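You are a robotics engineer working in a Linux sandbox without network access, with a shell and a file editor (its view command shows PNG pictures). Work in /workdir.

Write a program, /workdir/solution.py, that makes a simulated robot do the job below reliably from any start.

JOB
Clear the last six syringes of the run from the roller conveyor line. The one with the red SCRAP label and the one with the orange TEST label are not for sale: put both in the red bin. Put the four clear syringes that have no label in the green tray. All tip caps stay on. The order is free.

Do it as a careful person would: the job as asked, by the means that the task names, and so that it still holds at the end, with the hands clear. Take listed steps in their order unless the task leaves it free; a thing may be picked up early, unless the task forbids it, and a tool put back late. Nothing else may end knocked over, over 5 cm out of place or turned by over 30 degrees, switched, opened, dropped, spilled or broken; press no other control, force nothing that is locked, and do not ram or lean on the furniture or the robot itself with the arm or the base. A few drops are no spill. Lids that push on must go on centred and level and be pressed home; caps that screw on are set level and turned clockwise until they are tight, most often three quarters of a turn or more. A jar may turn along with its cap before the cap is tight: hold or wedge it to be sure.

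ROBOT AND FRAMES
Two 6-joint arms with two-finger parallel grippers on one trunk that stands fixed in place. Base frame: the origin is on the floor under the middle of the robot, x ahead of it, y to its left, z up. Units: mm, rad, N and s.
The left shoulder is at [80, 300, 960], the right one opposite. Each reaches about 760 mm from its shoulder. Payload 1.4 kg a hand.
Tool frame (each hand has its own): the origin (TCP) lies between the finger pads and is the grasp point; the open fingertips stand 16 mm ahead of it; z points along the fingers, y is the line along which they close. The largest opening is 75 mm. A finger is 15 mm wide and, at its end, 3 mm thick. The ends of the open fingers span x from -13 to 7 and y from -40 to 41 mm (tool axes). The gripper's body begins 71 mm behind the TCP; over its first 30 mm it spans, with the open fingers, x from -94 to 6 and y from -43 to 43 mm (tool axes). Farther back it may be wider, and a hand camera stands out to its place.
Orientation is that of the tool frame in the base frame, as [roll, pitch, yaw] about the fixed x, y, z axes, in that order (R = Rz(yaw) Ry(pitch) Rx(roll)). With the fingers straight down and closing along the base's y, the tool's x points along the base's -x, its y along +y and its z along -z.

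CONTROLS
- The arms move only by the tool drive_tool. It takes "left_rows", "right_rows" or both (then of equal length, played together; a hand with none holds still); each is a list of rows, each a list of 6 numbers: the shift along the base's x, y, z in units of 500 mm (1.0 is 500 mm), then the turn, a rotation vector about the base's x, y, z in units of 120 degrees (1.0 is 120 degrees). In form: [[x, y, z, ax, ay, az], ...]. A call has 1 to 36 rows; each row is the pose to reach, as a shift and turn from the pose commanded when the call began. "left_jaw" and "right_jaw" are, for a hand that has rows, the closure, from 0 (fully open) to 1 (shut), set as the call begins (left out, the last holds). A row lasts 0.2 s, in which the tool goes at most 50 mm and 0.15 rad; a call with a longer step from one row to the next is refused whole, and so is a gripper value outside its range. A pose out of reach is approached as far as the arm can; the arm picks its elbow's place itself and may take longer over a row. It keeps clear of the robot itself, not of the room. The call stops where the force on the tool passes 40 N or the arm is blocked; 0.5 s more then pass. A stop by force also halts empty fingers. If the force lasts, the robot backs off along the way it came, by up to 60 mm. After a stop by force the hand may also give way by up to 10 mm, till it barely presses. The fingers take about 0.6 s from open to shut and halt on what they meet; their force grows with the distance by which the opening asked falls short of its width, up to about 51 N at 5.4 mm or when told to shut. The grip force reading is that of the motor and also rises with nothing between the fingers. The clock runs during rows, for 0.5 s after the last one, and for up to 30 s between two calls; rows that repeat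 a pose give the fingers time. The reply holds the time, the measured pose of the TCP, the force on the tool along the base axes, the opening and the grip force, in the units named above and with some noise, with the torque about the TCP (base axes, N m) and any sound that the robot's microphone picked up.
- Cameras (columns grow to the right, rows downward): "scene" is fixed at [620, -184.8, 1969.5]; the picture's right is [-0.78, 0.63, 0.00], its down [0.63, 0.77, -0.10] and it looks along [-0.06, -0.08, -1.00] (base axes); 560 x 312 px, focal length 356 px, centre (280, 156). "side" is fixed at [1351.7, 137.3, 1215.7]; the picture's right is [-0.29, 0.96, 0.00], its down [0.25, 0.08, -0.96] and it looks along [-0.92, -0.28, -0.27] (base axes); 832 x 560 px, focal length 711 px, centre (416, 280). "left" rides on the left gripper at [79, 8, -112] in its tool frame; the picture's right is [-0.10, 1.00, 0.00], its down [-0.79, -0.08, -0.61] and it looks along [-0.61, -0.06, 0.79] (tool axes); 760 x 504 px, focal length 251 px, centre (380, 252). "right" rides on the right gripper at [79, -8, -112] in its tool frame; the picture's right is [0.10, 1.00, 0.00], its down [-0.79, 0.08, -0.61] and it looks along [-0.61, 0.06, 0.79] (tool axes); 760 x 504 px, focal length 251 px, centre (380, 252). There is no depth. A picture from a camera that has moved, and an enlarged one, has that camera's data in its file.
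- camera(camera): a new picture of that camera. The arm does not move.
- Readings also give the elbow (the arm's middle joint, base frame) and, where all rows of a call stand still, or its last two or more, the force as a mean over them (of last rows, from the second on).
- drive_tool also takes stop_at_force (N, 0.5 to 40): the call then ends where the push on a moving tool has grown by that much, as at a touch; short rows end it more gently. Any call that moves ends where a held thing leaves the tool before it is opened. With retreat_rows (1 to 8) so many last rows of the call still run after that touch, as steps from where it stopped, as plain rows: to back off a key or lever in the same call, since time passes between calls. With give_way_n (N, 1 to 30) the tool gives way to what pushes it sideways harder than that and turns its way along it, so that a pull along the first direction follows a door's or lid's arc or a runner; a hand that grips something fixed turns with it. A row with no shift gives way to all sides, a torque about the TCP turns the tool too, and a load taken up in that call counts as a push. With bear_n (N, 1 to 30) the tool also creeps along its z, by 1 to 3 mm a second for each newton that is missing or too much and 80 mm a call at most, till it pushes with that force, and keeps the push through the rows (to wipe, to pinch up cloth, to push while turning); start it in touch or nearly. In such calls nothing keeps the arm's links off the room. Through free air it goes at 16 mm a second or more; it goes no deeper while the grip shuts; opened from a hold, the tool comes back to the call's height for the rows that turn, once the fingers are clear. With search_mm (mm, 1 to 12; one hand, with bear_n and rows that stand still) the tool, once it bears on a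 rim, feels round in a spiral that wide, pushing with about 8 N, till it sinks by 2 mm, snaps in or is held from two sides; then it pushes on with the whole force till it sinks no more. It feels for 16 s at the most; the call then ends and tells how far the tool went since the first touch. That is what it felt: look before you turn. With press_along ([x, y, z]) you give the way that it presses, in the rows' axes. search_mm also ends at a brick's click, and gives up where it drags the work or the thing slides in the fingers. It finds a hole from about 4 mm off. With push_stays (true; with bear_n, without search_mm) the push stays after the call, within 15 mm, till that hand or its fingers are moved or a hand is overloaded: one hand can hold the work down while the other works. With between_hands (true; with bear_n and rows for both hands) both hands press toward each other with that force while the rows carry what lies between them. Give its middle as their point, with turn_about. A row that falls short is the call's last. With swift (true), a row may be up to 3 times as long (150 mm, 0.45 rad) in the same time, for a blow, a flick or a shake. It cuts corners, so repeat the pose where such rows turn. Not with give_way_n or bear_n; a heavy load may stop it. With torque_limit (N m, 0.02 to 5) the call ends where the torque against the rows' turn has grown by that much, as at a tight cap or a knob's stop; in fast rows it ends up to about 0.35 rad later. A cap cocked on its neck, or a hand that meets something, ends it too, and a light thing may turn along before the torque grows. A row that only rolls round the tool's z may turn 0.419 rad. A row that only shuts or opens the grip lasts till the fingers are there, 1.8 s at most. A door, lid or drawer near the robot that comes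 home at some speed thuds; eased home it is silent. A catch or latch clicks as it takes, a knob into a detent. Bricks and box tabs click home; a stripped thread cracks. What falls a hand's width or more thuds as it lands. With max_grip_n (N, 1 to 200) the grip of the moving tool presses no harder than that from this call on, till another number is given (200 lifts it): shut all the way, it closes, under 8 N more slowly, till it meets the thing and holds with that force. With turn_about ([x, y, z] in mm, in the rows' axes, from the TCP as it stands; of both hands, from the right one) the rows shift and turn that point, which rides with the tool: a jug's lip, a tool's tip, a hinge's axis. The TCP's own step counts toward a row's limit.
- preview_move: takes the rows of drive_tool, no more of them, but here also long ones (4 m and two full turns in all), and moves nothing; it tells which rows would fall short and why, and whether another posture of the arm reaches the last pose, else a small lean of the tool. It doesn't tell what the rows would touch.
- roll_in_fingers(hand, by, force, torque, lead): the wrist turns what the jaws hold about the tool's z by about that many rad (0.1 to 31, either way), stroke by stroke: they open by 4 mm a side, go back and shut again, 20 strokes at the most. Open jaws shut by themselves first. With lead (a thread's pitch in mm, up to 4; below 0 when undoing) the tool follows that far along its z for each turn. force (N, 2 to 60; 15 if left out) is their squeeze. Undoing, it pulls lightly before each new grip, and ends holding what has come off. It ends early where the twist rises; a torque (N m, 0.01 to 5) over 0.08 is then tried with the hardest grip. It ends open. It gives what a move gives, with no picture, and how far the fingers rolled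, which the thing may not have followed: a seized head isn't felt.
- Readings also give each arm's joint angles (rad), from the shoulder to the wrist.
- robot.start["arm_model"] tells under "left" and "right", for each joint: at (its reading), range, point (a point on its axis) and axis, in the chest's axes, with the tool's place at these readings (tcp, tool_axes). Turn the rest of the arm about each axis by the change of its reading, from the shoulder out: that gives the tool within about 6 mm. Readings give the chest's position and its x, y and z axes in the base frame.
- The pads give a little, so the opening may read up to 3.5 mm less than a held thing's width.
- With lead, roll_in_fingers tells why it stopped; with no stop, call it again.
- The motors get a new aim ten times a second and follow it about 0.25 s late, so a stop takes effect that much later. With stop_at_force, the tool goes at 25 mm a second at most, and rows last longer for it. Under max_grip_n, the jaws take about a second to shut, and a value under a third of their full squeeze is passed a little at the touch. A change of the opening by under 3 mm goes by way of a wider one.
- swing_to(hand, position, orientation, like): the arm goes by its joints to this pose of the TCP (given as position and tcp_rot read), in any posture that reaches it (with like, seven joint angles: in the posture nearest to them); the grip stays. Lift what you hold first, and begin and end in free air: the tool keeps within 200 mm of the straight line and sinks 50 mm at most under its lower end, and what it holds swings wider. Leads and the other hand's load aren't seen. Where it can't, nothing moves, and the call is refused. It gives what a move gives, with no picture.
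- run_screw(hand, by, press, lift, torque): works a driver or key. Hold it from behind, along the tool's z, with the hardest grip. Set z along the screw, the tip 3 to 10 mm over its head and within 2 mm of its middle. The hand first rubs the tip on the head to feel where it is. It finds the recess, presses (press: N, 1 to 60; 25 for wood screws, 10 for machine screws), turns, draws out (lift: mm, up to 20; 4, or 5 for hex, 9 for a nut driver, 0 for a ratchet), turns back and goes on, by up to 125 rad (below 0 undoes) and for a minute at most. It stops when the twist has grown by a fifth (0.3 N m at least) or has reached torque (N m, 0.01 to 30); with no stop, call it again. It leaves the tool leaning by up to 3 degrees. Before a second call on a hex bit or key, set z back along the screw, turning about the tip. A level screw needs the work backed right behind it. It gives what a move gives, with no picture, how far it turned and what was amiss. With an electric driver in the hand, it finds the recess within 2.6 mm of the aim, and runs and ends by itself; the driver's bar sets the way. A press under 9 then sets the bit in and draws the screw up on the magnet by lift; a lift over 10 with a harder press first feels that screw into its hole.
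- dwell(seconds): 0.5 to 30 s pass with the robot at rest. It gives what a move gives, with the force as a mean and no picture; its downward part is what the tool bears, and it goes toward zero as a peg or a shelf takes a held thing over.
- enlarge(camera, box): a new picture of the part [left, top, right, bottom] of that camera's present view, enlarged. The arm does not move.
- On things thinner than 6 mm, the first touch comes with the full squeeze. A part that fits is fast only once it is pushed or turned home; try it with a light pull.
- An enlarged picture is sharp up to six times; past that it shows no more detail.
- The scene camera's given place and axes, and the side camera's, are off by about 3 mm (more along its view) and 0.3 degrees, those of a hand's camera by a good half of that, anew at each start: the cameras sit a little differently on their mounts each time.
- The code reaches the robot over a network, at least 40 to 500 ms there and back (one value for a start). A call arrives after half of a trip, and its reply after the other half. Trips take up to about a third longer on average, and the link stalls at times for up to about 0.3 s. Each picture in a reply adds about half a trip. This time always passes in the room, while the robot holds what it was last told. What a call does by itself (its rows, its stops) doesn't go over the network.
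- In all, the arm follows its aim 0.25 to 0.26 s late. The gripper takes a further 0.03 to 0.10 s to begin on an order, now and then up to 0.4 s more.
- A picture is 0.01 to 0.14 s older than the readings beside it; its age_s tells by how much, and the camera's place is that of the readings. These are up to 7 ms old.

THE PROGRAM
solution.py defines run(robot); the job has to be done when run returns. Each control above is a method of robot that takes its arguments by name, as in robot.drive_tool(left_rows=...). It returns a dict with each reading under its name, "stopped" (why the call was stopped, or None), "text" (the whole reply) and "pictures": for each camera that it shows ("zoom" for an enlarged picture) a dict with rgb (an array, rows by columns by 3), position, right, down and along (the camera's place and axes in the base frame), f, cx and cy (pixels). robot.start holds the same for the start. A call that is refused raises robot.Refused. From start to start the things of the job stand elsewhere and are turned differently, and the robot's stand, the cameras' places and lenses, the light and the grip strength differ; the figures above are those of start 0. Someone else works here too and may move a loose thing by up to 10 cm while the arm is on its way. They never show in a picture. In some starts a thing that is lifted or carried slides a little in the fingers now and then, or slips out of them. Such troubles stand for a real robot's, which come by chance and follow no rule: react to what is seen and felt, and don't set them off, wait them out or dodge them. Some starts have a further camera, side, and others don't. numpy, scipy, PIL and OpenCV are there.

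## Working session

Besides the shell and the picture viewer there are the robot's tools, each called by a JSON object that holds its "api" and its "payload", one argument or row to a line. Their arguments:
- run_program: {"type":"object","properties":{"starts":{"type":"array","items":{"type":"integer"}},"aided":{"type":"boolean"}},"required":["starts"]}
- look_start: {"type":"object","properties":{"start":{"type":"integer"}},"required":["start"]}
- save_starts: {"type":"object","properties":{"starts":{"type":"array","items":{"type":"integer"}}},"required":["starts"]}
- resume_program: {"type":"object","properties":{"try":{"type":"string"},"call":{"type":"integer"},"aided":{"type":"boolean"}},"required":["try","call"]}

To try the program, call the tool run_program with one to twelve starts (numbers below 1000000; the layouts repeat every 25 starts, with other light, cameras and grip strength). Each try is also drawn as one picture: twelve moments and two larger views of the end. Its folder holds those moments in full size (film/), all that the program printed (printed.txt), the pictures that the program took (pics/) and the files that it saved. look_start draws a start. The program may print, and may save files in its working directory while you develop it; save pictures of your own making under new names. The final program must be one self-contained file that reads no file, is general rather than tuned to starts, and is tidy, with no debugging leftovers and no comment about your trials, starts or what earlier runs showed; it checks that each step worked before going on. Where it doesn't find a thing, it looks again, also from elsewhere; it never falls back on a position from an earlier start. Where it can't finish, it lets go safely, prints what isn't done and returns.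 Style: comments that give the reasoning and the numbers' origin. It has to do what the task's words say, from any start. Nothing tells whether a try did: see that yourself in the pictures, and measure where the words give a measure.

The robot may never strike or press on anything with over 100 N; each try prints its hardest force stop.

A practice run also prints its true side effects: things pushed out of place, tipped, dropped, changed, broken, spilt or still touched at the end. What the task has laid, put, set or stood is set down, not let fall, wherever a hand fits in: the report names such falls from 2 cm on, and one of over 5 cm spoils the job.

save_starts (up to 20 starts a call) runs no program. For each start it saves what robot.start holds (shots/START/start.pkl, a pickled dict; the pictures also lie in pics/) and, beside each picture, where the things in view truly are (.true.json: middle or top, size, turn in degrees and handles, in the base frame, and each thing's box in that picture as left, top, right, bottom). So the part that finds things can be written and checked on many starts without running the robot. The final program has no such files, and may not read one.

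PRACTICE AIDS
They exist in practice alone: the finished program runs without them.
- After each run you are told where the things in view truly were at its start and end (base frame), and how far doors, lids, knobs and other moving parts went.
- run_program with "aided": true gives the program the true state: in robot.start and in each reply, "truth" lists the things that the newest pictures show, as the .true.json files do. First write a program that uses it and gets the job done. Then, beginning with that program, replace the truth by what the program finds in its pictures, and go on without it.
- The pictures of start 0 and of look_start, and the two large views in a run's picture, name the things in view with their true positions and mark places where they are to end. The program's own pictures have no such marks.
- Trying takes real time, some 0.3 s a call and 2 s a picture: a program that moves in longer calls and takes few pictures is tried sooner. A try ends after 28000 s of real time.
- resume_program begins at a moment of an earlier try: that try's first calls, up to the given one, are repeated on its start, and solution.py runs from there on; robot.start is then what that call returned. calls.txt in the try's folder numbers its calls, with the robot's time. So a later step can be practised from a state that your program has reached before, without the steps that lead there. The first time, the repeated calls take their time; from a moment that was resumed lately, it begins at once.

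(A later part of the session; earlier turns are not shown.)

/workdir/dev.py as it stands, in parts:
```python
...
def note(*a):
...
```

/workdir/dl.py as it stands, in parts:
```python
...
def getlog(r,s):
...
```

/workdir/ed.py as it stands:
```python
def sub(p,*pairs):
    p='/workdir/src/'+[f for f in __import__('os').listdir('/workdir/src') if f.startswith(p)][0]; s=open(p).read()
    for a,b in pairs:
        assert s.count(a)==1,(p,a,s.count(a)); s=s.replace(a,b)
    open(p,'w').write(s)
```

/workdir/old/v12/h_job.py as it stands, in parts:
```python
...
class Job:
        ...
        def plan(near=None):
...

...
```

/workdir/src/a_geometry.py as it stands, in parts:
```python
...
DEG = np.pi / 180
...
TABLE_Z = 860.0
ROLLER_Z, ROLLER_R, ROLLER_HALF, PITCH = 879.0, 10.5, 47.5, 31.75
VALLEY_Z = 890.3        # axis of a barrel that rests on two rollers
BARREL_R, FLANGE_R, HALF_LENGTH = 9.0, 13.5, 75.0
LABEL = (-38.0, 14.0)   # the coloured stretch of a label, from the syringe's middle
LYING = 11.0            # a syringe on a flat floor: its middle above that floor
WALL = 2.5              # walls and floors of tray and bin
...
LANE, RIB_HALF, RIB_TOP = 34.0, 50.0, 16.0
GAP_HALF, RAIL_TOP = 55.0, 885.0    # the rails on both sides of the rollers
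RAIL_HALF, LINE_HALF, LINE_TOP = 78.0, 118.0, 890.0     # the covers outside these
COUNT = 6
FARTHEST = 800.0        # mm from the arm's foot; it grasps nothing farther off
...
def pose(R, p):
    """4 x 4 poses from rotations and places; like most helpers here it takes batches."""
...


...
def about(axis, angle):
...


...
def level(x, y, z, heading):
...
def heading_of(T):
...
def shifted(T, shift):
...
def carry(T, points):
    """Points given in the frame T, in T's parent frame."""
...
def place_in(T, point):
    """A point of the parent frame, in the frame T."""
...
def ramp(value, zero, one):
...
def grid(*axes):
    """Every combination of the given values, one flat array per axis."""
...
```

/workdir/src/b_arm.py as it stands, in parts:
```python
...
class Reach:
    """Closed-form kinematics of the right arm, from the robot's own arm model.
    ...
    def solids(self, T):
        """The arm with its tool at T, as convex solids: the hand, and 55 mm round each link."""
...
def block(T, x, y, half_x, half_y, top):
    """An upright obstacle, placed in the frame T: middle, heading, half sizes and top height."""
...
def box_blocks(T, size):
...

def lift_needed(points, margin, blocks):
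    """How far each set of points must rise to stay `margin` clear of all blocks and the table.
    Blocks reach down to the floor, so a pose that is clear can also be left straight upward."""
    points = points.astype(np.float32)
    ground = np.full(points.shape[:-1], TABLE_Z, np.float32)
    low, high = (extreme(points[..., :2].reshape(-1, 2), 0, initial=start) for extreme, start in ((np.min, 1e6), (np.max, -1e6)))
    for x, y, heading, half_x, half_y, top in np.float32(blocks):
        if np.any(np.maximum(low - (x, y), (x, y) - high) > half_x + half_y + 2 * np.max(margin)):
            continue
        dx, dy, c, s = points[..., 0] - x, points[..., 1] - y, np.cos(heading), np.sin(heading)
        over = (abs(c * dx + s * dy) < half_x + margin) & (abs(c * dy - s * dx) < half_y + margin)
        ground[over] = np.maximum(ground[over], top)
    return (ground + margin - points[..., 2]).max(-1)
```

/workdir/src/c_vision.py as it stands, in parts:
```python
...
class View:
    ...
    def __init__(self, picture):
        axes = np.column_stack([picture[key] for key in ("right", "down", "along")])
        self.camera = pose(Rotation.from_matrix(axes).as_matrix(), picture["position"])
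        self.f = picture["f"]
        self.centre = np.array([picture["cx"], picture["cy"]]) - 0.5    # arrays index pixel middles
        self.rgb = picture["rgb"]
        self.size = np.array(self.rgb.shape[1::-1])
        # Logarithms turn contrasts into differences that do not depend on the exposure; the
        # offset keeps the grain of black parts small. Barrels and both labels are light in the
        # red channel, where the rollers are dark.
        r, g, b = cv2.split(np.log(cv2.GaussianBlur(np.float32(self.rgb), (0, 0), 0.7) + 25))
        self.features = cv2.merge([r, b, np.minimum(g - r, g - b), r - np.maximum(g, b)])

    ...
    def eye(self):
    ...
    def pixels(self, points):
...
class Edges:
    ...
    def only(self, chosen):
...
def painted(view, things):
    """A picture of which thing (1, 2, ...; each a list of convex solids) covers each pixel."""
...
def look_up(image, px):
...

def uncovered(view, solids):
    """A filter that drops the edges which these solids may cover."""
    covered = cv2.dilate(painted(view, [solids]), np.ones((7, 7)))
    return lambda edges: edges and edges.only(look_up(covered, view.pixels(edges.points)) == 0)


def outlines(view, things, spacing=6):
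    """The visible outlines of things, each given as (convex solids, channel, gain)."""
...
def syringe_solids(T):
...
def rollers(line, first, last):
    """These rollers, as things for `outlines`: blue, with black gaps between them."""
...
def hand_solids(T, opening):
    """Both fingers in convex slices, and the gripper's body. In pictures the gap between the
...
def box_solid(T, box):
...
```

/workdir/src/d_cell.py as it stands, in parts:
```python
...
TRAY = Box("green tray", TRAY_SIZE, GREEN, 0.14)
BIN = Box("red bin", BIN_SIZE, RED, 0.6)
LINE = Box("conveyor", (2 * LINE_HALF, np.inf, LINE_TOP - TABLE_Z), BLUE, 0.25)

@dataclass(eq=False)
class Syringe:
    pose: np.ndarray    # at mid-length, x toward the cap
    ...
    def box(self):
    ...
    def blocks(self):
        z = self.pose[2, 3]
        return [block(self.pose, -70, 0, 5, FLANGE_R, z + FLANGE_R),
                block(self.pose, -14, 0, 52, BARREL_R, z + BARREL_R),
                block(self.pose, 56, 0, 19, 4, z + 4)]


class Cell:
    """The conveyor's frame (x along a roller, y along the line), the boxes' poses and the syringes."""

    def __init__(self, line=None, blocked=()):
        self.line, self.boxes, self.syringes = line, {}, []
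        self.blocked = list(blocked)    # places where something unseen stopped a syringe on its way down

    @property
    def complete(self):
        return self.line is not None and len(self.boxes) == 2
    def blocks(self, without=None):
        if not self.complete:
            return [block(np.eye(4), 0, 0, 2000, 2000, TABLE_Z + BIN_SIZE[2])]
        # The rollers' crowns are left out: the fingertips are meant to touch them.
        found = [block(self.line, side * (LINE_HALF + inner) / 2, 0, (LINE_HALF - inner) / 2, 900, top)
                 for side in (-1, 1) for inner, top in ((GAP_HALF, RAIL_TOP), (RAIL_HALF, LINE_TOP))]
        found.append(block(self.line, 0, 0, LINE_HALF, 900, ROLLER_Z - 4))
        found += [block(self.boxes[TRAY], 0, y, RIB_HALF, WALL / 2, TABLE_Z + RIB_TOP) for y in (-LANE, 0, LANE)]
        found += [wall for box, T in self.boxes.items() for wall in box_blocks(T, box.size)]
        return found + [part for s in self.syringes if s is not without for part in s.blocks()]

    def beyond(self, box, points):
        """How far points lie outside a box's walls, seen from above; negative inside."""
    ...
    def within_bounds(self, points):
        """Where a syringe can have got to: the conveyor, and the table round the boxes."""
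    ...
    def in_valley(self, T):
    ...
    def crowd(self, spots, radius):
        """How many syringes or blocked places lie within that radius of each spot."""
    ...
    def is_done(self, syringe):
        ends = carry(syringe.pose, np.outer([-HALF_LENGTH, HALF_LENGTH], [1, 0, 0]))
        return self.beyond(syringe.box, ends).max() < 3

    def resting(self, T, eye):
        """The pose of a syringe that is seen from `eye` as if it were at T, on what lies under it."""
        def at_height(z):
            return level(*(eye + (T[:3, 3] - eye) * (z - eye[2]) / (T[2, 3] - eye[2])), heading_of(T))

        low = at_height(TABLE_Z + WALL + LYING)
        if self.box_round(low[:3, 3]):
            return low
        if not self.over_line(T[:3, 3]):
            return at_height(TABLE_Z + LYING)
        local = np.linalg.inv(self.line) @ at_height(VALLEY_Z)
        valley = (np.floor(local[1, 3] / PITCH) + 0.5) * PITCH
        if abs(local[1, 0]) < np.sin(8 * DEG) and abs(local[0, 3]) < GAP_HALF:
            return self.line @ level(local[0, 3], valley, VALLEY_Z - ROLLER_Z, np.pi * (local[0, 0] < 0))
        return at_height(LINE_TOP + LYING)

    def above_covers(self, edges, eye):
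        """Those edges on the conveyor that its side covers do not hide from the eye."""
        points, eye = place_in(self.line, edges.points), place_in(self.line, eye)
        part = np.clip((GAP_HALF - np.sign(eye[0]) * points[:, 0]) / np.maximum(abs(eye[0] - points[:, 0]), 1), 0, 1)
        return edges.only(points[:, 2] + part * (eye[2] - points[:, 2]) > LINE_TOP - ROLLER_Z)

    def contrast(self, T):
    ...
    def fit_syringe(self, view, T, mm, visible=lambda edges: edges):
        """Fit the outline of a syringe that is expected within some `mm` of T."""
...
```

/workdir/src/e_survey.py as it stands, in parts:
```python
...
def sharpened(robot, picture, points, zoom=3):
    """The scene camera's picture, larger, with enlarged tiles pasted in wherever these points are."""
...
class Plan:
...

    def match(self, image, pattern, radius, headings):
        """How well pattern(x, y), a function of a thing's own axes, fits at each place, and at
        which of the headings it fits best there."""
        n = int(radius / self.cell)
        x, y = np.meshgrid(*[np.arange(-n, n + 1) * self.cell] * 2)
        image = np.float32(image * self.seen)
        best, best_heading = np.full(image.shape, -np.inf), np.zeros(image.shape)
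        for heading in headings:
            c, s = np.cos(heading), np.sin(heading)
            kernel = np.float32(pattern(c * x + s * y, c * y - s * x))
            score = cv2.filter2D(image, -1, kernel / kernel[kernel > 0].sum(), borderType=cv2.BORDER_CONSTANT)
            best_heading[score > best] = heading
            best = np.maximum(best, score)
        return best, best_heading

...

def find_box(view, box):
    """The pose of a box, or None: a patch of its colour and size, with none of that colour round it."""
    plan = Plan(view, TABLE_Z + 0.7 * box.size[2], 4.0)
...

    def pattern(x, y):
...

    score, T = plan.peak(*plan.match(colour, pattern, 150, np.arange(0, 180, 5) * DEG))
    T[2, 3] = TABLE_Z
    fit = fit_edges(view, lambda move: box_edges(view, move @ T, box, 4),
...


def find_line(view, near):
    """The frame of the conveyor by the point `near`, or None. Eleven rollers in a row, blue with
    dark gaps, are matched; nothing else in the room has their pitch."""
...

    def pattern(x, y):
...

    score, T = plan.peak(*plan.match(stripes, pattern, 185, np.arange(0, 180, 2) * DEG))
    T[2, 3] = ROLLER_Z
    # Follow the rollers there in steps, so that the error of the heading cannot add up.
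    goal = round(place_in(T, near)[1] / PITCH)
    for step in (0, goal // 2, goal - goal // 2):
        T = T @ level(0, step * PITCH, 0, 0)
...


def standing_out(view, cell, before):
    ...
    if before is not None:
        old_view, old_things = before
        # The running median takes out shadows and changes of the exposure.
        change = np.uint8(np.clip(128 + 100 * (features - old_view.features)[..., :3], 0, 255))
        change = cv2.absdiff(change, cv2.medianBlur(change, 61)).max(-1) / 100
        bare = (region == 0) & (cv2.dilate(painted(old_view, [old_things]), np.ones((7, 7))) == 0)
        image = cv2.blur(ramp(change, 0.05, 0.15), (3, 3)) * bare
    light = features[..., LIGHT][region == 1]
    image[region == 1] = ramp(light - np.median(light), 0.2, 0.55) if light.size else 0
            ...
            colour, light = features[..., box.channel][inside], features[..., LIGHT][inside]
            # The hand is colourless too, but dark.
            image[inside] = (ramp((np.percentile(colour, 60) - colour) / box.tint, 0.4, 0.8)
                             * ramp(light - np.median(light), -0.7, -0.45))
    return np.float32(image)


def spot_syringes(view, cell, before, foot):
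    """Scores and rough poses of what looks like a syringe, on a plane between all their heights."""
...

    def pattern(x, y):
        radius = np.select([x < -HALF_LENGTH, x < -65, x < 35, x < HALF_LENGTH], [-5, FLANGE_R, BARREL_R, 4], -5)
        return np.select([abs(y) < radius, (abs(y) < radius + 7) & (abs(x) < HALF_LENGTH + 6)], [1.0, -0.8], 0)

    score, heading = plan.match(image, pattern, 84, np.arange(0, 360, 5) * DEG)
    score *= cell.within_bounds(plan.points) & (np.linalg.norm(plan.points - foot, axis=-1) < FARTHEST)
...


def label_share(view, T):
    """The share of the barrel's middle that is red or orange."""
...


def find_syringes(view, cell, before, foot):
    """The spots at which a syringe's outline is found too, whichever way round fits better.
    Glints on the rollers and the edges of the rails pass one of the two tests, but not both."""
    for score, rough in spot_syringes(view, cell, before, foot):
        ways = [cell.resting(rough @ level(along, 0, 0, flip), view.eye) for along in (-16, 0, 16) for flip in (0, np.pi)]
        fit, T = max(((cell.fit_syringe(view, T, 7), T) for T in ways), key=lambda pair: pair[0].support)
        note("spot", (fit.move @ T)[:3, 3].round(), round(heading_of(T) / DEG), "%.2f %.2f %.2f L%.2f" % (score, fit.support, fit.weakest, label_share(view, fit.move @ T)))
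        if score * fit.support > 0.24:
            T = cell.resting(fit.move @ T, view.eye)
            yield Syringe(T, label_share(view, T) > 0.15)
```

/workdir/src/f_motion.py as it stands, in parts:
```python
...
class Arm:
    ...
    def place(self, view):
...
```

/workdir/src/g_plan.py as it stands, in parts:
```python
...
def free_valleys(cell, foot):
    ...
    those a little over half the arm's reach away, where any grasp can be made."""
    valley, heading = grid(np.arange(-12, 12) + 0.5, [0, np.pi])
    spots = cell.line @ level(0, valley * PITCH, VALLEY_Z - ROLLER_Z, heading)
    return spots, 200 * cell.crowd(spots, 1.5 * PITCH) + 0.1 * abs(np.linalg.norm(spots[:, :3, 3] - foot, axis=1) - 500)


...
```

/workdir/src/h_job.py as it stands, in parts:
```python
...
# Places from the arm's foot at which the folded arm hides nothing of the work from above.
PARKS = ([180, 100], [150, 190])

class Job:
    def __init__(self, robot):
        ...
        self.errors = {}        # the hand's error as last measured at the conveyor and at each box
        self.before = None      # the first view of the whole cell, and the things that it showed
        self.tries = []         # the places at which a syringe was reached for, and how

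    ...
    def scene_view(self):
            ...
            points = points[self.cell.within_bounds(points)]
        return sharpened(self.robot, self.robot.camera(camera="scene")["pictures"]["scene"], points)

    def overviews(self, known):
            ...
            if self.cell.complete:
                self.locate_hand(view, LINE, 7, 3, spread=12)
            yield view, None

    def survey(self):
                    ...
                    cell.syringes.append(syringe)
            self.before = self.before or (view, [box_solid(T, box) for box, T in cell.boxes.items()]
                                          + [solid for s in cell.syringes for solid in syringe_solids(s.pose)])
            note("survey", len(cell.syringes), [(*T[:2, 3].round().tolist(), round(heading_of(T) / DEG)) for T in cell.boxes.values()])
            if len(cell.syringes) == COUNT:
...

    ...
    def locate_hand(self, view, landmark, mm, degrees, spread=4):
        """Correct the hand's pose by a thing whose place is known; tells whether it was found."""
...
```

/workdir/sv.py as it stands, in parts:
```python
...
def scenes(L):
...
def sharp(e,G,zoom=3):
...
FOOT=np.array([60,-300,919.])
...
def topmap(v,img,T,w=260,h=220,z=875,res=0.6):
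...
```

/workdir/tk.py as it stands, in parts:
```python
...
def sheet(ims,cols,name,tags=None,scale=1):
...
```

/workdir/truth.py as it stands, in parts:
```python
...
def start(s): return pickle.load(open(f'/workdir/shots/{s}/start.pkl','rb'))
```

View /workdir/view/a.png

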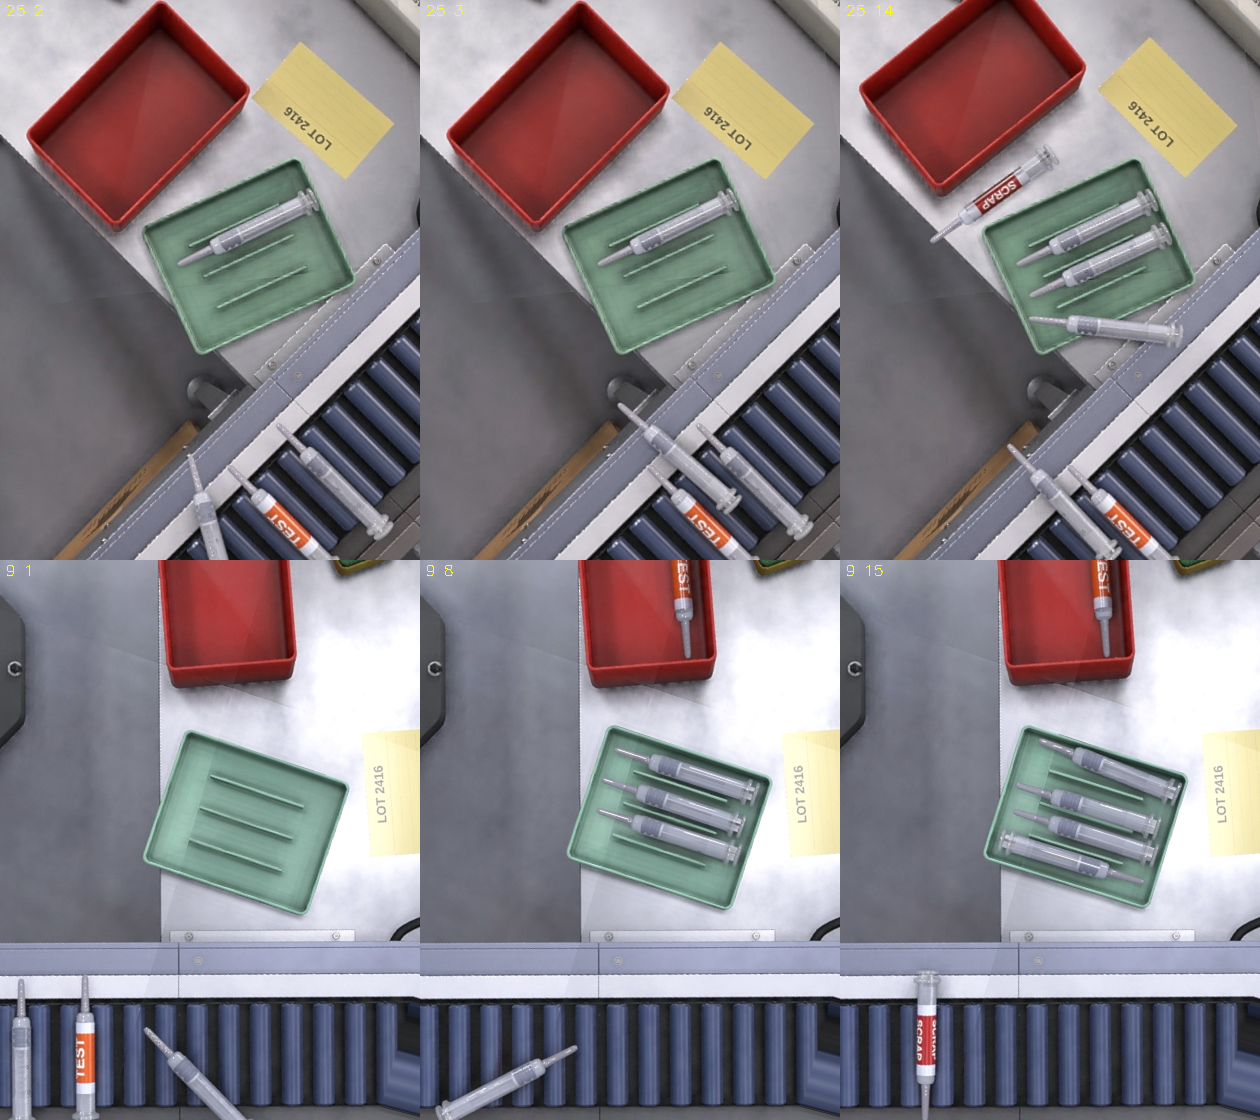

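```bash
cd /workdir; cp -r src old/v17b; cat > /tmp/e.py <<'E'
from ed import sub
sub('c',("""        self.size = np.array(self.rgb.shape[1::-1])
""","""        self.size = np.array(self.rgb.shape[1::-1])
        self.hidden = np.zeros(self.rgb.shape[:2], bool)    # where the ground is known to be covered
"""),
("""def uncovered(view, solids):
    \"\"\"A filter that drops the edges which these solids may cover.\"\"\"
    covered = cv2.dilate(painted(view, [solids]), np.ones((7, 7)))
    return lambda edges: edges and edges.only(look_up(covered, view.pixels(edges.points)) == 0)
""","""def covered(view, solids):
    \"\"\"The pixels that these solids may cover, with a border of 3 px.\"\"\"
    return cv2.dilate(painted(view, [solids]), np.ones((7, 7))) > 0


def uncovered(view, solids):
    \"\"\"A filter that drops the edges which these solids may cover.\"\"\"
    hidden = covered(view, solids)
    return lambda edges: edges and edges.only(~look_up(hidden, view.pixels(edges.points)))
"""))
sub('b',("""        \"\"\"The arm with its tool at T, as convex solids: the hand, and 55 mm round each link.\"\"\"""",
"""        \"\"\"The arm with its tool at T, as convex solids: 55 mm round each link, and last the hand.\"\"\""""),
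("""def lift_needed(points, margin, blocks):
    \"\"\"How far each set of points must rise to stay `margin` clear of all blocks and the table.
    Blocks reach down to the floor, so a pose that is clear can also be left straight upward.\"\"\"
    points = points.astype(np.float32)
""","""def ground_under(points, margin, blocks):
    \"\"\"For each point, the highest top of the table and of the blocks within `margin` of it.\"\"\"
    points = points.astype(np.float32)
"""),
("""    return (ground + margin - points[..., 2]).max(-1)""","""    return ground


def lift_needed(points, margin, blocks):
    \"\"\"How far each set of points must rise to stay `margin` clear of all blocks and the table.
    Blocks reach down to the floor, so a pose that is clear can also be left straight upward.\"\"\"
    return (ground_under(points, margin, blocks) + margin - points[..., 2]).max(-1)"""))
s=open('src/d_cell.py').read(); i=s.index('    def resting('); j=s.index('    def above_covers')
s=s[:i]+'''    def resting(self, T, eye):
        """The pose of a syringe that is seen from `eye` as if it were at T, on what lies under it."""
        along = np.arange(-68.0, 69.0, 2.0)
        rays = carry(T, np.outer(along, [1, 0, 0])) - eye
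        local = np.linalg.inv(self.line) @ shifted(T, (T[:3, 3] - eye) * (VALLEY_Z - T[2, 3]) / (T[2, 3] - eye[2]))
        is_parallel = abs(local[1, 0]) < np.sin(8 * DEG)
        # Only with its cap over the rail does a syringe sink fully between two rollers.
        if is_parallel and local[0, 0] > 0 and -30 < local[0, 3] < 18:
            return self.line @ level(local[0, 3], (np.floor(local[1, 3] / PITCH) + 0.5) * PITCH, VALLEY_Z - ROLLER_Z, 0)
        supports = self.box_parts() + [
            block(self.line, 0, 0, ROLLER_HALF, 900, VALLEY_Z - BARREL_R if is_parallel else ROLLER_Z + ROLLER_R),
            block(self.line, (LINE_HALF + GAP_HALF) / 2, 0, (LINE_HALF - GAP_HALF) / 2, 900, RAIL_TOP - 2)]
        heights, slopes = TABLE_Z + LYING, np.linspace(-0.6, 0.6, 121)
        for _ in range(4):
            axis = eye + rays * ((heights - eye[2]) / rays[:, 2])[:, None]
            # It takes the slope that lets its centre of mass sink lowest.
            rise = np.outer(slopes, along - BALANCE)
            sunk = (ground_under(axis, 0, supports) + radius_at(along) - rise).max(1)
            heights = sunk.min() + rise[sunk.argmin()]
        return pose(about(2, heading_of(T)) @ about(1, -np.arctan(slopes[sunk.argmin()])), axis.mean(0))

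'''+s[j:]
open('src/d_cell.py','w').write(s)
sub('d',("""        found += [block(self.boxes[TRAY], 0, y, RIB_HALF, WALL / 2, TABLE_Z + RIB_TOP) for y in (-LANE, 0, LANE)]
        found += [wall for box, T in self.boxes.items() for wall in box_blocks(T, box.size)]
        return found + [part for s in self.syringes if s is not without for part in s.blocks()]
""","""        return found + self.box_parts() + [part for s in self.syringes if s is not without for part in s.blocks()]

    def box_parts(self):
        ribs = [block(self.boxes[TRAY], 0, y, RIB_HALF, WALL / 2, TABLE_Z + RIB_TOP) for y in (-LANE, 0, LANE)]
        return ribs + [wall for box, T in self.boxes.items() for wall in box_blocks(T, box.size)]
"""),
("""        return self.beyond(syringe.box, ends).max() < 3
""","""        return self.beyond(syringe.box, ends).max() < 3 and syringe.pose[2, 3] < TABLE_Z + syringe.box.size[2]
"""),
("""        z = self.pose[2, 3]
        return [block(self.pose, -70, 0, 5, FLANGE_R, z + FLANGE_R),
                block(self.pose, -14, 0, 52, BARREL_R, z + BARREL_R),
                block(self.pose, 56, 0, 19, 4, z + 4)]
""","""        z, slope = self.pose[2, 3], self.pose[2, 0]
        return [block(self.pose, x, 0, half, radius_at(x), z + slope * x + abs(slope) * half + radius_at(x))
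                for x, half in ((-70, 5), (-39, 26), (12, 26), (56, 19))]
"""),
("""(x along a roller, y along the line)""","""(x along a roller to the table, y along the line)"""),
("""@dataclass(eq=False)
class Syringe:""","""def radius_at(x):
    \"\"\"A syringe's radius, x mm from its middle toward the cap.\"\"\"
    return np.select([x < -HALF_LENGTH, x < -65, x < 35, x < HALF_LENGTH], [0, FLANGE_R, BARREL_R, 4], 0)


@dataclass(eq=False)
class Syringe:"""))
sub('a',("LYING = 11.0 ","BALANCE = -12.0         # its centre of mass, about the middle of barrel and flange\nLYING = 11.0 "))
sub('e',("""    T[2, 3] = ROLLER_Z
""","""    T[2, 3] = ROLLER_Z
    if place_in(T, near)[0] < 0:
        T = T @ level(0, 0, 0, np.pi)
"""),
("""        old_view, old_things = before
""",""),
("(features - old_view.features)","(features - before.features)"),
("""        bare = (region == 0) & (cv2.dilate(painted(old_view, [old_things]), np.ones((7, 7))) == 0)
        image = cv2.blur(ramp(change, 0.05, 0.15), (3, 3)) * bare
""","""        image = cv2.blur(ramp(change, 0.05, 0.15), (3, 3)) * (region == 0) * ~before.hidden
"""),
("""            # The hand is colourless too, but dark.
""","""            # Deep shadows are colourless too, but dark.
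"""),
("    return np.float32(image)","    return np.float32(image * ~view.hidden)"),
("""        radius = np.select([x < -HALF_LENGTH, x < -65, x < 35, x < HALF_LENGTH], [-5, FLANGE_R, BARREL_R, 4], -5)
        return np.select([abs(y) < radius, (abs(y) < radius + 7) & (abs(x) < HALF_LENGTH + 6)], [1.0, -0.8], 0)
""","""        outside = abs(y) - radius_at(x)
        return np.select([outside < 0, (outside < 7) & (abs(x) < HALF_LENGTH + 6)], [1.0, -0.8], 0)
"""))
s=open('src/e_survey.py').read(); i=s.index('    score, heading = plan.match(image, pattern, 84'); j=s.index('def label_share')
s=s[:i]+'''    allowed = cell.within_bounds(plan.points) & (np.linalg.norm(plan.points - foot, axis=-1) < FARTHEST)
    headings = np.arange(0, 360, 5) * DEG
    scores = plan.matches(image, pattern, 84, headings) * allowed
    for _ in range(2 * COUNT):
        best, T = plan.peak(scores, headings)
        if best < 0.27:
            return
        yield best, T
        # Matches that lie along this one are the same syringe again; one across it may be another.
        x, y = abs(place_in(T, plan.points)[..., :2]).transpose(2, 0, 1)
        for score, across in zip(scores, abs(np.sin(headings - heading_of(T)))):
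            if across < np.sin(28 * DEG):
                score[(x < 130) & (y < 14 + 50 * across)] = 0


'''+s[j:]
i=s.index('    def match(self'); j=s.index('def find_box')
s=s[:i]+'''    def matches(self, image, pattern, radius, headings):
        """How well pattern(x, y), a function of a thing's own axes, fits at each heading and place."""
        n = int(radius / self.cell)
        x, y = np.meshgrid(*[np.arange(-n, n + 1) * self.cell] * 2)
        image = np.float32(image * self.seen)
        kernels = (np.float32(pattern(c * x + s * y, c * y - s * x)) for c, s in zip(np.cos(headings), np.sin(headings)))
        return np.array([cv2.filter2D(image, -1, kernel / kernel[kernel > 0].sum(), borderType=cv2.BORDER_CONSTANT)
                         for kernel in kernels])

    def peak(self, scores, headings):
        at = np.unravel_index(scores.argmax(), scores.shape)
        return scores[at], level(*self.points[at[1:]], headings[at[0]])


'''+s[j:]
open('src/e_survey.py','w').write(s)
sub('e',("""    score, T = plan.peak(*plan.match(colour, pattern, 150, np.arange(0, 180, 5) * DEG))
""","""    headings = np.arange(0, 180, 5) * DEG
    score, T = plan.peak(plan.matches(colour, pattern, 150, headings), headings)
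"""),("""    score, T = plan.peak(*plan.match(stripes, pattern, 185, np.arange(0, 180, 2) * DEG))
""","""    headings = np.arange(0, 180, 2) * DEG
    score, T = plan.peak(plan.matches(stripes, pattern, 185, headings), headings)
"""),("by the point `near`, or None.","by the point `near` on the table's side, or None."))
sub('g',("""    valley, heading = grid(np.arange(-12, 12) + 0.5, [0, np.pi])
    spots = cell.line @ level(0, valley * PITCH, VALLEY_Z - ROLLER_Z, heading)
    return spots, 200 * cell.crowd(spots, 1.5 * PITCH) + 0.1 * abs(np.linalg.norm(spots[:, :3, 3] - foot, axis=1) - 500)
""","""    valley, backward = grid(np.arange(-12, 12) + 0.5, [0, 1])
    # Laid backward, it rests its flange on the rail.
    spots = cell.line @ level(0, valley * PITCH, VALLEY_Z - ROLLER_Z + 6 * backward, np.pi * backward)
    far = abs(np.linalg.norm(spots[:, :3, 3] - foot, axis=1) - 500)
    return spots, 200 * cell.crowd(spots, 1.5 * PITCH) + 25 * backward + 0.1 * far
"""))
sub('h',("PARKS = ([180, 100], [150, 190])","PARKS = ([150, 190], [220, 20])"),
("""        return sharpened(self.robot, self.robot.camera(camera="scene")["pictures"]["scene"], points)
""","""        view = sharpened(self.robot, self.robot.camera(camera="scene")["pictures"]["scene"], points)
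        view.hidden = covered(view, self.arm.reach.solids(self.arm.pose))
        return view
"""),
("""                self.locate_hand(view, LINE, 7, 3, spread=12)
""","""                self.locate_hand(view, LINE, 7, 3, spread=12)
            view.hidden = covered(view, arm.reach.solids(arm.pose)[:3] + hand_solids(arm.pose, arm.width))
"""),
("""            self.before = self.before or (view, [box_solid(T, box) for box, T in cell.boxes.items()]
                                          + [solid for s in cell.syringes for solid in syringe_solids(s.pose)])
""","""            if self.before is None and view.eye[2] > 1500:
                view.hidden |= covered(view, [box_solid(T, box) for box, T in cell.boxes.items()]
                                       + [solid for s in cell.syringes for solid in syringe_solids(s.pose)])
                self.before = view
"""),
("# the first view of the whole cell, and the things that it showed","# the first view of the whole cell from above"))
E
python /tmp/e.py; cat > t6.py <<'E'
"offline surveys against truth (aided runs) or counts; t6.py run:start[:k,k] ; pictures with -p"
from tv import *
import dv
ROWS=[]
dv.note=lambda *a:ROWS.append(a[1:]) if a[0]=='spot' else None
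def surveys(r,s,ks=None):
    st,L=getlog(r,s); R=Reach(st); before=None; line=None
    for k,(e,G) in enumerate(scenes(L)):
        if ks and k and k not in ks: continue
        d=[x for x in L[:e['n']] if x['name']=='drive_tool'][-1]
        v=sharp(e,G); v.hidden=covered(v,R.solids(rd(d))); c=Cell(line); c.boxes={b:find_box(v,b) for b in (TRAY,BIN)}
        if any(T is None for T in c.boxes.values()): print(r,s,k,'box missing'); continue
        if line is None: line=c.line=find_line(v,(c.boxes[TRAY][:3,3]+FOOT)/2)
        ROWS.clear(); held=14<d['right_width']<19.5
        for y in find_syringes(v,c,None if held else before,FOOT):
            if not any(map(y.coincides,c.syringes)): c.syringes.append(y)
        if not held: yield k,v,c,e,before
        if before is None: v.hidden|=covered(v,[box_solid(T_, box) for box, T_ in c.boxes.items()]+[solid for s_ in c.syringes for solid in syringe_solids(s_.pose)]); before=v
if __name__=='__main__':
    ims=[];tags=[]
    for a in [a for a in sys.argv[1:] if a[0]!='-']:
        r,s,*ks=a.split(':'); ks=ks and list(map(int,ks[0].split(','))); t=time.time(); cnt=[]
        for k,v,c,e,before in surveys(int(r),int(s),ks):
            if ks and k not in ks: continue
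            out=[]; tr=[np.array(t['centre']) for t in e.get('truth') or [] if t['name'].endswith('syringe')]
            for y in c.syringes:
                p=carry(y.pose,np.array([[-9.5,0,0]]))[0]; kind='V' if c.in_valley(y.pose) else 'D' if c.is_done(y) else 'o'
                if tr:
                    d=min((q-p for q in tr),key=np.linalg.norm); d=np.r_[d@y.pose[:3,0],d@y.pose[:3,1],d[2]]
                    out.append(kind+('' if kind!='o' and np.abs(d).max()<6 else str(d.round().astype(int))))
                else: out.append(kind)
            cnt.append(''.join(out))
            if '-p' in sys.argv:
                im=v.rgb.copy()
                for y in c.syringes:
                    for p in v.pixels(outlines(v,[(syringe_solids(y.pose),0,1)],4).points): cv2.circle(im,tuple(np.int32(np.round(p))),0,(255,255,0) if not c.is_done(y) else (0,0,255),-1)
                T=level(*(c.boxes[TRAY][:3,3]+[-90,-70,0]),0); ims.append(topmap(v,im,T,w=420,h=560,z=885,res=1.0)); tags.append('%s %d'%(s,k))
            if '-v' in sys.argv: print(k,*ROWS,sep='\n   ')
        print(a,' '.join('%s'%x for x in cnt),'%.0fs'%(time.time()-t))
    if ims: sheet(ims,3,'a',tags)
E
(timeout 550 python t6.py 16:2:1,2,5,8,9,10,11 16:9:1,4,8,10,11,12,13,15 > /tmp/o1.txt 2>&1 & timeout 550 python t6.py 16:25:1,2,3,4,5,8,9,10,13,14,15,17,18,22 > /tmp/o2.txt 2>&1; wait); cat /tmp/o1.txt /tmp/o2.txt
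```

```text
16:2:1,2,5,8,9,10,11 VVVVVD VVVo[33  3 -2]VD DVVVo[33  3 -2]D DDDVo[34  3 -2]D DDo[-9  1 -5]o[34  3 -2]o[5 2 3]D DDo[-9  1 -5]o[33  3 -2]o[5 2 3]D DDo[-8  1 -5]o[33  3 -2]o[5 2 3]D 42s
16:9:1,4,8,10,11,12,13,15 o[-1 -3  0]VVVVV VDVVVD DDDo[3 1 0]VD DDDDo[ 0 -4 -4]D DDDDo[ 0 -4 -3]D DDDDo[ 3 -4  3]D DDDDo[ 3 -3  0]D DDDDo[-2  3 -1]D 41s
16:25:1,2,3,4,5,8,9,10,13,14,15,17,18,22 DVVVVV DVVo[-3 -1 -4]VV DVVVVo[-3  2 -1] DVVVVo[-3  2 -1] DVVVVo[-1  4  1] DDVVVo[-1  4  1] D[3 7 3]DVVo[ 2 12 13]o[-1  4  1] DDVVo[-1  4  1] DDVVo[4 4 1]o[53 64  0] DDVo[-3  2  0]o[4 4 1]o[52 64  0] DD[0 4 9]DVo[ 1  4 -1] D[3 6 3]DD[1 5 9]D[3 6 1]o[ 0  4 -1]o[52 64  0] DDD[0 5 9]D[2 6 1]o[ 1  4 -1]o[53 64  0] DD[-1  5  9]DD[3 6 1]o[ 1  4 -1]o[52 64  0] 76s
```

```bash
cd /workdir; timeout 550 python t6.py 16:2:2,9 16:9:10 16:25:9,13,17 -p -v | cut -c1-110
```

```text
2
   (array([ 158., -555.,  892.]), 90, '0.75 0.94 0.80 L0.54')
   (array([ 284., -560.,  890.]), 90, '0.74 0.90 0.90 L0.00')
   (array([ 221., -560.,  890.]), 90, '0.74 0.90 0.90 L0.00')
   (array([ 581., -553.,  899.]), 105, '0.71 0.76 0.41 L0.00')
   (array([ 475., -561.,  890.]), 90, '0.70 0.90 0.90 L0.00')
   (array([ 583., -141.,  874.]), 170, '0.52 0.80 0.50 L0.89')
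9
   (array([ 591., -285.,  874.]), 180, '0.84 0.90 0.58 L0.00')
   (array([ 589., -321.,  874.]), 180, '0.77 0.91 0.58 L0.00')
   (array([ 612., -350.,  880.]), 0, '0.76 0.62 0.22 L0.00')
   (array([ 581., -553.,  899.]), 105, '0.70 0.72 0.41 L0.00')
   (array([ 537., -349.,  885.]), 135, '0.68 0.63 0.27 L0.81')
   (array([ 583., -141.,  874.]), 170, '0.52 0.82 0.54 L0.89')
   (array([ 583., -339.,  885.]), 30, '0.34 0.16 0.03 L0.02')
   (array([ 558., -349.,  885.]), -95, '0.32 0.17 0.08 L0.01')
   (array([ 614., -338.,  886.]), -30, '0.30 0.16 0.06 L0.00')
   (array([ 593., -334.,  884.]), 150, '0.28 0.17 0.13 L0.00')
   (array([ 591., -306.,  883.]), 30, '0.27 0.17 0.13 L0.00')
   (array([ 647., -325.,  886.]), 150, '0.27 0.21 0.03 L0.00')
16:2:2,9 VVVo[33  3 -2]VD DDo[-9  1 -5]o[34  3 -2]o[5 2 3]D 10s
10
   (array([ 621., -359.,  881.]), 160, '0.82 0.93 0.53 L0.00')
   (array([ 603., -417.,  874.]), -15, '0.77 0.90 0.55 L0.00')
   (array([ 617., -388.,  874.]), 160, '0.75 0.89 0.41 L0.00')
   (array([ 642., -322.,  874.]), 160, '0.73 0.79 0.54 L0.00')
   (array([ 594., -262.,  925.]), 75, '0.71 0.95 0.63 L0.85')
   (array([ 630., -135.,  874.]), -85, '0.46 0.82 0.59 L0.59')
   (array([ 594., -319.,  885.]), 110, '0.29 0.19 0.11 L0.00')
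   (array([ 640., -376.,  886.]), -170, '0.29 0.18 0.13 L0.00')
   (array([ 695., -371.,  881.]), 60, '0.28 0.22 0.10 L0.00')
   (array([ 579., -274.,  914.]), 130, '0.27 0.56 0.45 L0.39')
16:9:10 DDDDo[ 0 -4 -4]D 7s
9
   (array([693., -91., 874.]), -155, '0.87 0.90 0.64 L0.00')
   (array([678., -60., 875.]), -155, '0.86 0.96 0.84 L0.00')
   (array([ 713., -346.,  894.]), 135, '0.76 0.98 0.84 L0.73')
   (array([ 761., -305.,  893.]), 135, '0.69 0.98 0.85 L0.00')
   (array([587., -33., 871.]), -140, '0.50 0.80 0.46 L0.59')
   (array([ 697., -156.,  890.]), 175, '0.47 0.97 0.89 L0.00')
   (array([727., -34., 888.]), 55, '0.29 0.26 0.01 L0.00')
   (array([709., -72., 884.]), 175, '0.29 0.19 0.13 L0.00')
13
   (array([679., -60., 874.]), -155, '0.86 0.92 0.64 L0.00')
   (array([693., -92., 874.]), -155, '0.84 0.93 0.67 L0.00')
   (array([ 428., -648.,  890.]), 135, '0.81 0.93 0.88 L0.00')
   (array([ 713., -346.,  894.]), 135, '0.76 0.99 0.94 L0.73')
   (array([ 702., -157.,  890.]), 175, '0.47 0.81 0.22 L0.00')
   (array([624.,  21., 871.]), -135, '0.42 0.51 0.41 L0.00')
   (array([517., -35., 871.]), -45, '0.41 0.58 0.22 L0.00')
   (array([691.,  57., 915.]), 145, '0.37 0.52 0.15 L0.00')
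   (array([690., -74., 883.]), 175, '0.29 0.20 0.19 L0.00')
   (array([727., -34., 888.]), 55, '0.29 0.22 0.01 L0.00')
17
   (array([692., -91., 874.]), -155, '0.87 0.89 0.63 L0.00')
   (array([679., -59., 874.]), -155, '0.86 0.95 0.71 L0.00')
   (array([ 713., -123.,  873.]), -155, '0.86 0.75 0.39 L0.00')
   (array([566.,  83., 874.]), -140, '0.56 0.86 0.40 L0.72')
   (array([ 699., -164.,  884.]), -165, '0.45 0.94 0.85 L0.00')
   (array([623.,  21., 871.]), 45, '0.42 0.49 0.44 L0.03')
   (array([517., -35., 871.]), -45, '0.41 0.59 0.22 L0.00')
   (array([700.,  73., 918.]), 145, '0.36 0.56 0.42 L0.00')
   (array([744., -39., 877.]), 115, '0.36 0.30 0.08 L0.00')
   (array([718., -93., 886.]), -125, '0.29 0.21 0.15 L0.00')
   (array([707., -72., 885.]), -5, '0.29 0.21 0.16 L0.00')
   (array([727., -34., 888.]), 55, '0.29 0.21 0.01 L0.00')
16:25:9,13,17 D[3 7 3]DVVo[ 2 12 13]o[-1  4  1] DDVVo[4 4 1]o[53 64  0] D[3 6 3]DD[1 5 9]D[3 6 1]o[ 0  4 -1]o[
```

View /workdir/view/a.png

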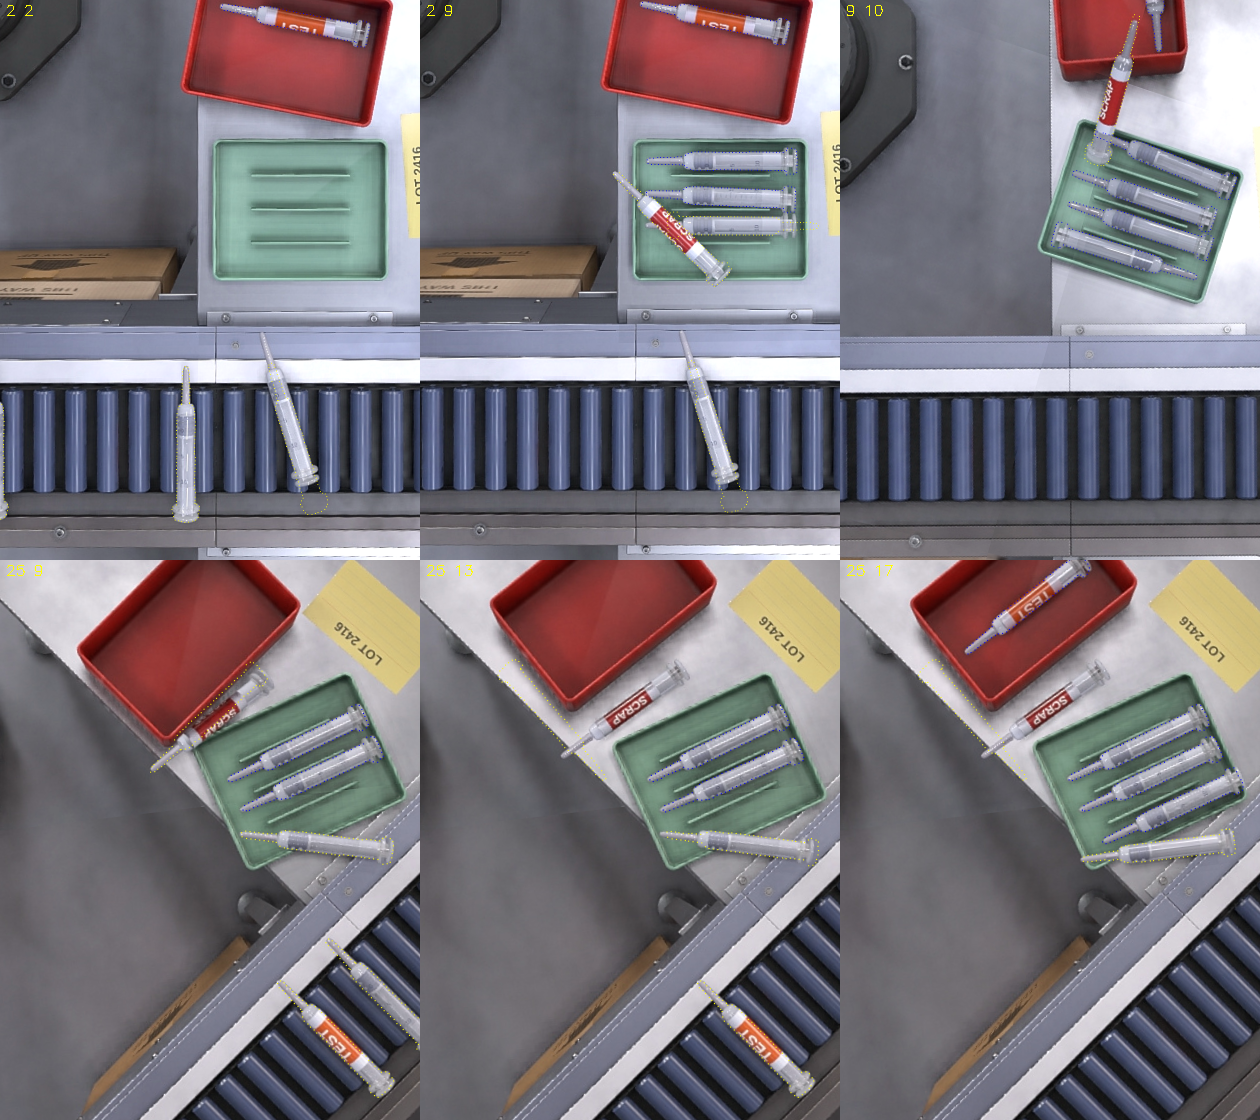

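```bash
cd /workdir; cat > /tmp/e.py <<'E'
from ed import sub
s=open('src/e_survey.py').read(); i=s.index('def find_syringes')
s=s[:i]+'''def find_syringes(view, cell, before, foot):
    """The spots at which a syringe's outline is found too, whichever way round fits better.
    Glints on the rollers and the edges of the rails pass one of the two tests, but not both."""
    for score, rough in spot_syringes(view, cell, before, foot):
        support, T = cell.search_syringe(view, rough, 7, [-32, -16, 0, 16, 32])
        note("spot", T[:3, 3].round(), round(heading_of(T) / DEG), "%.2f %.2f L%.2f" % (score, support, label_share(view, T)))
        T = cell.resting(T, view.eye)
        if score * support > 0.24 and (support > 0.6 or cell.in_valley(T)):
            yield Syringe(T, label_share(view, T) > 0.15)
'''
open('src/e_survey.py','w').write(s)
s=open('src/d_cell.py').read()
s+='''
    def search_syringe(self, view, T, mm, shifts, visible=lambda edges: edges, eye=None):
        """The support and pose of the best fit from several starts: shifted along the syringe, whose
        straight sides match anywhere, and either way round. A pose in a valley is the likeliest."""
        found = []
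        for shift, flip in itertools.product(shifts, (0, np.pi)):
            start = self.resting(T @ level(shift, 0, 0, flip), view.eye if eye is None else eye)
            fit = self.fit_syringe(view, start, mm, visible)
            found.append((fit.support + fit.weakest / 4 + 0.1 * self.in_valley(start), fit.support, fit.move @ start))
        return max(found, key=lambda entry: entry[0])[1:]
'''
open('src/d_cell.py','w').write(s)
E
python /tmp/e.py; (timeout 550 python t6.py 16:2:1,2,5,8,9,10,11 16:9:1,4,8,10,11,12,13,15 > /tmp/o1.txt 2>&1 & timeout 550 python t6.py 16:25:1,2,3,4,5,8,9,10,13,14,15,17,18,22 > /tmp/o2.txt 2>&1; wait); cat /tmp/o1.txt /tmp/o2.txt
```

```text
16:2:1,2,5,8,9,10,11 VVVVVD VVVo[12  3 -4]VD DVVVo[12  3 -4]D DDDVo[12  3 -4]D DDDo[12  3 -4]o[5 2 3]D DDDo[12  3 -4]o[5 2 3]D DDDo[12  3 -4]o[5 2 3]D 52s
16:9:1,4,8,10,11,12,13,15 o[-1 -3  0]VVVVV VDVVVD DDDo[3 1 0]VD DDDDo[ 0 -4 -4]D DDDDo[ 0 -4 -3]D DDDDo[ 3 -4  3]D DDDDo[ 3 -3  0]D DDDDo[-2  3 -1]D 54s
16:25:1,2,3,4,5,8,9,10,13,14,15,17,18,22 DVVVVV DVVo[-3 -1 -4]VV DVVVVo[-3  2 -1] DVVVVo[-3  2 -1] DVVVVo[-1  4  1] DDVVVo[-1  4  1] D[3 7 3]DVVo[ 2 12 13]o[-1  4  1] DDVVo[-1  4  1] DDVVo[4 4 1] DDVo[-3  2  0]o[4 4 1] DD[0 4 9]DVo[ 1  4 -1] D[3 6 3]DD[1 5 9]D[3 6 1]o[ 0  4 -1] DDD[0 5 9]D[2 6 1]o[ 1  4 -1] DD[-1  5  9]DD[3 6 1]o[ 1  4 -1] 99s
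```

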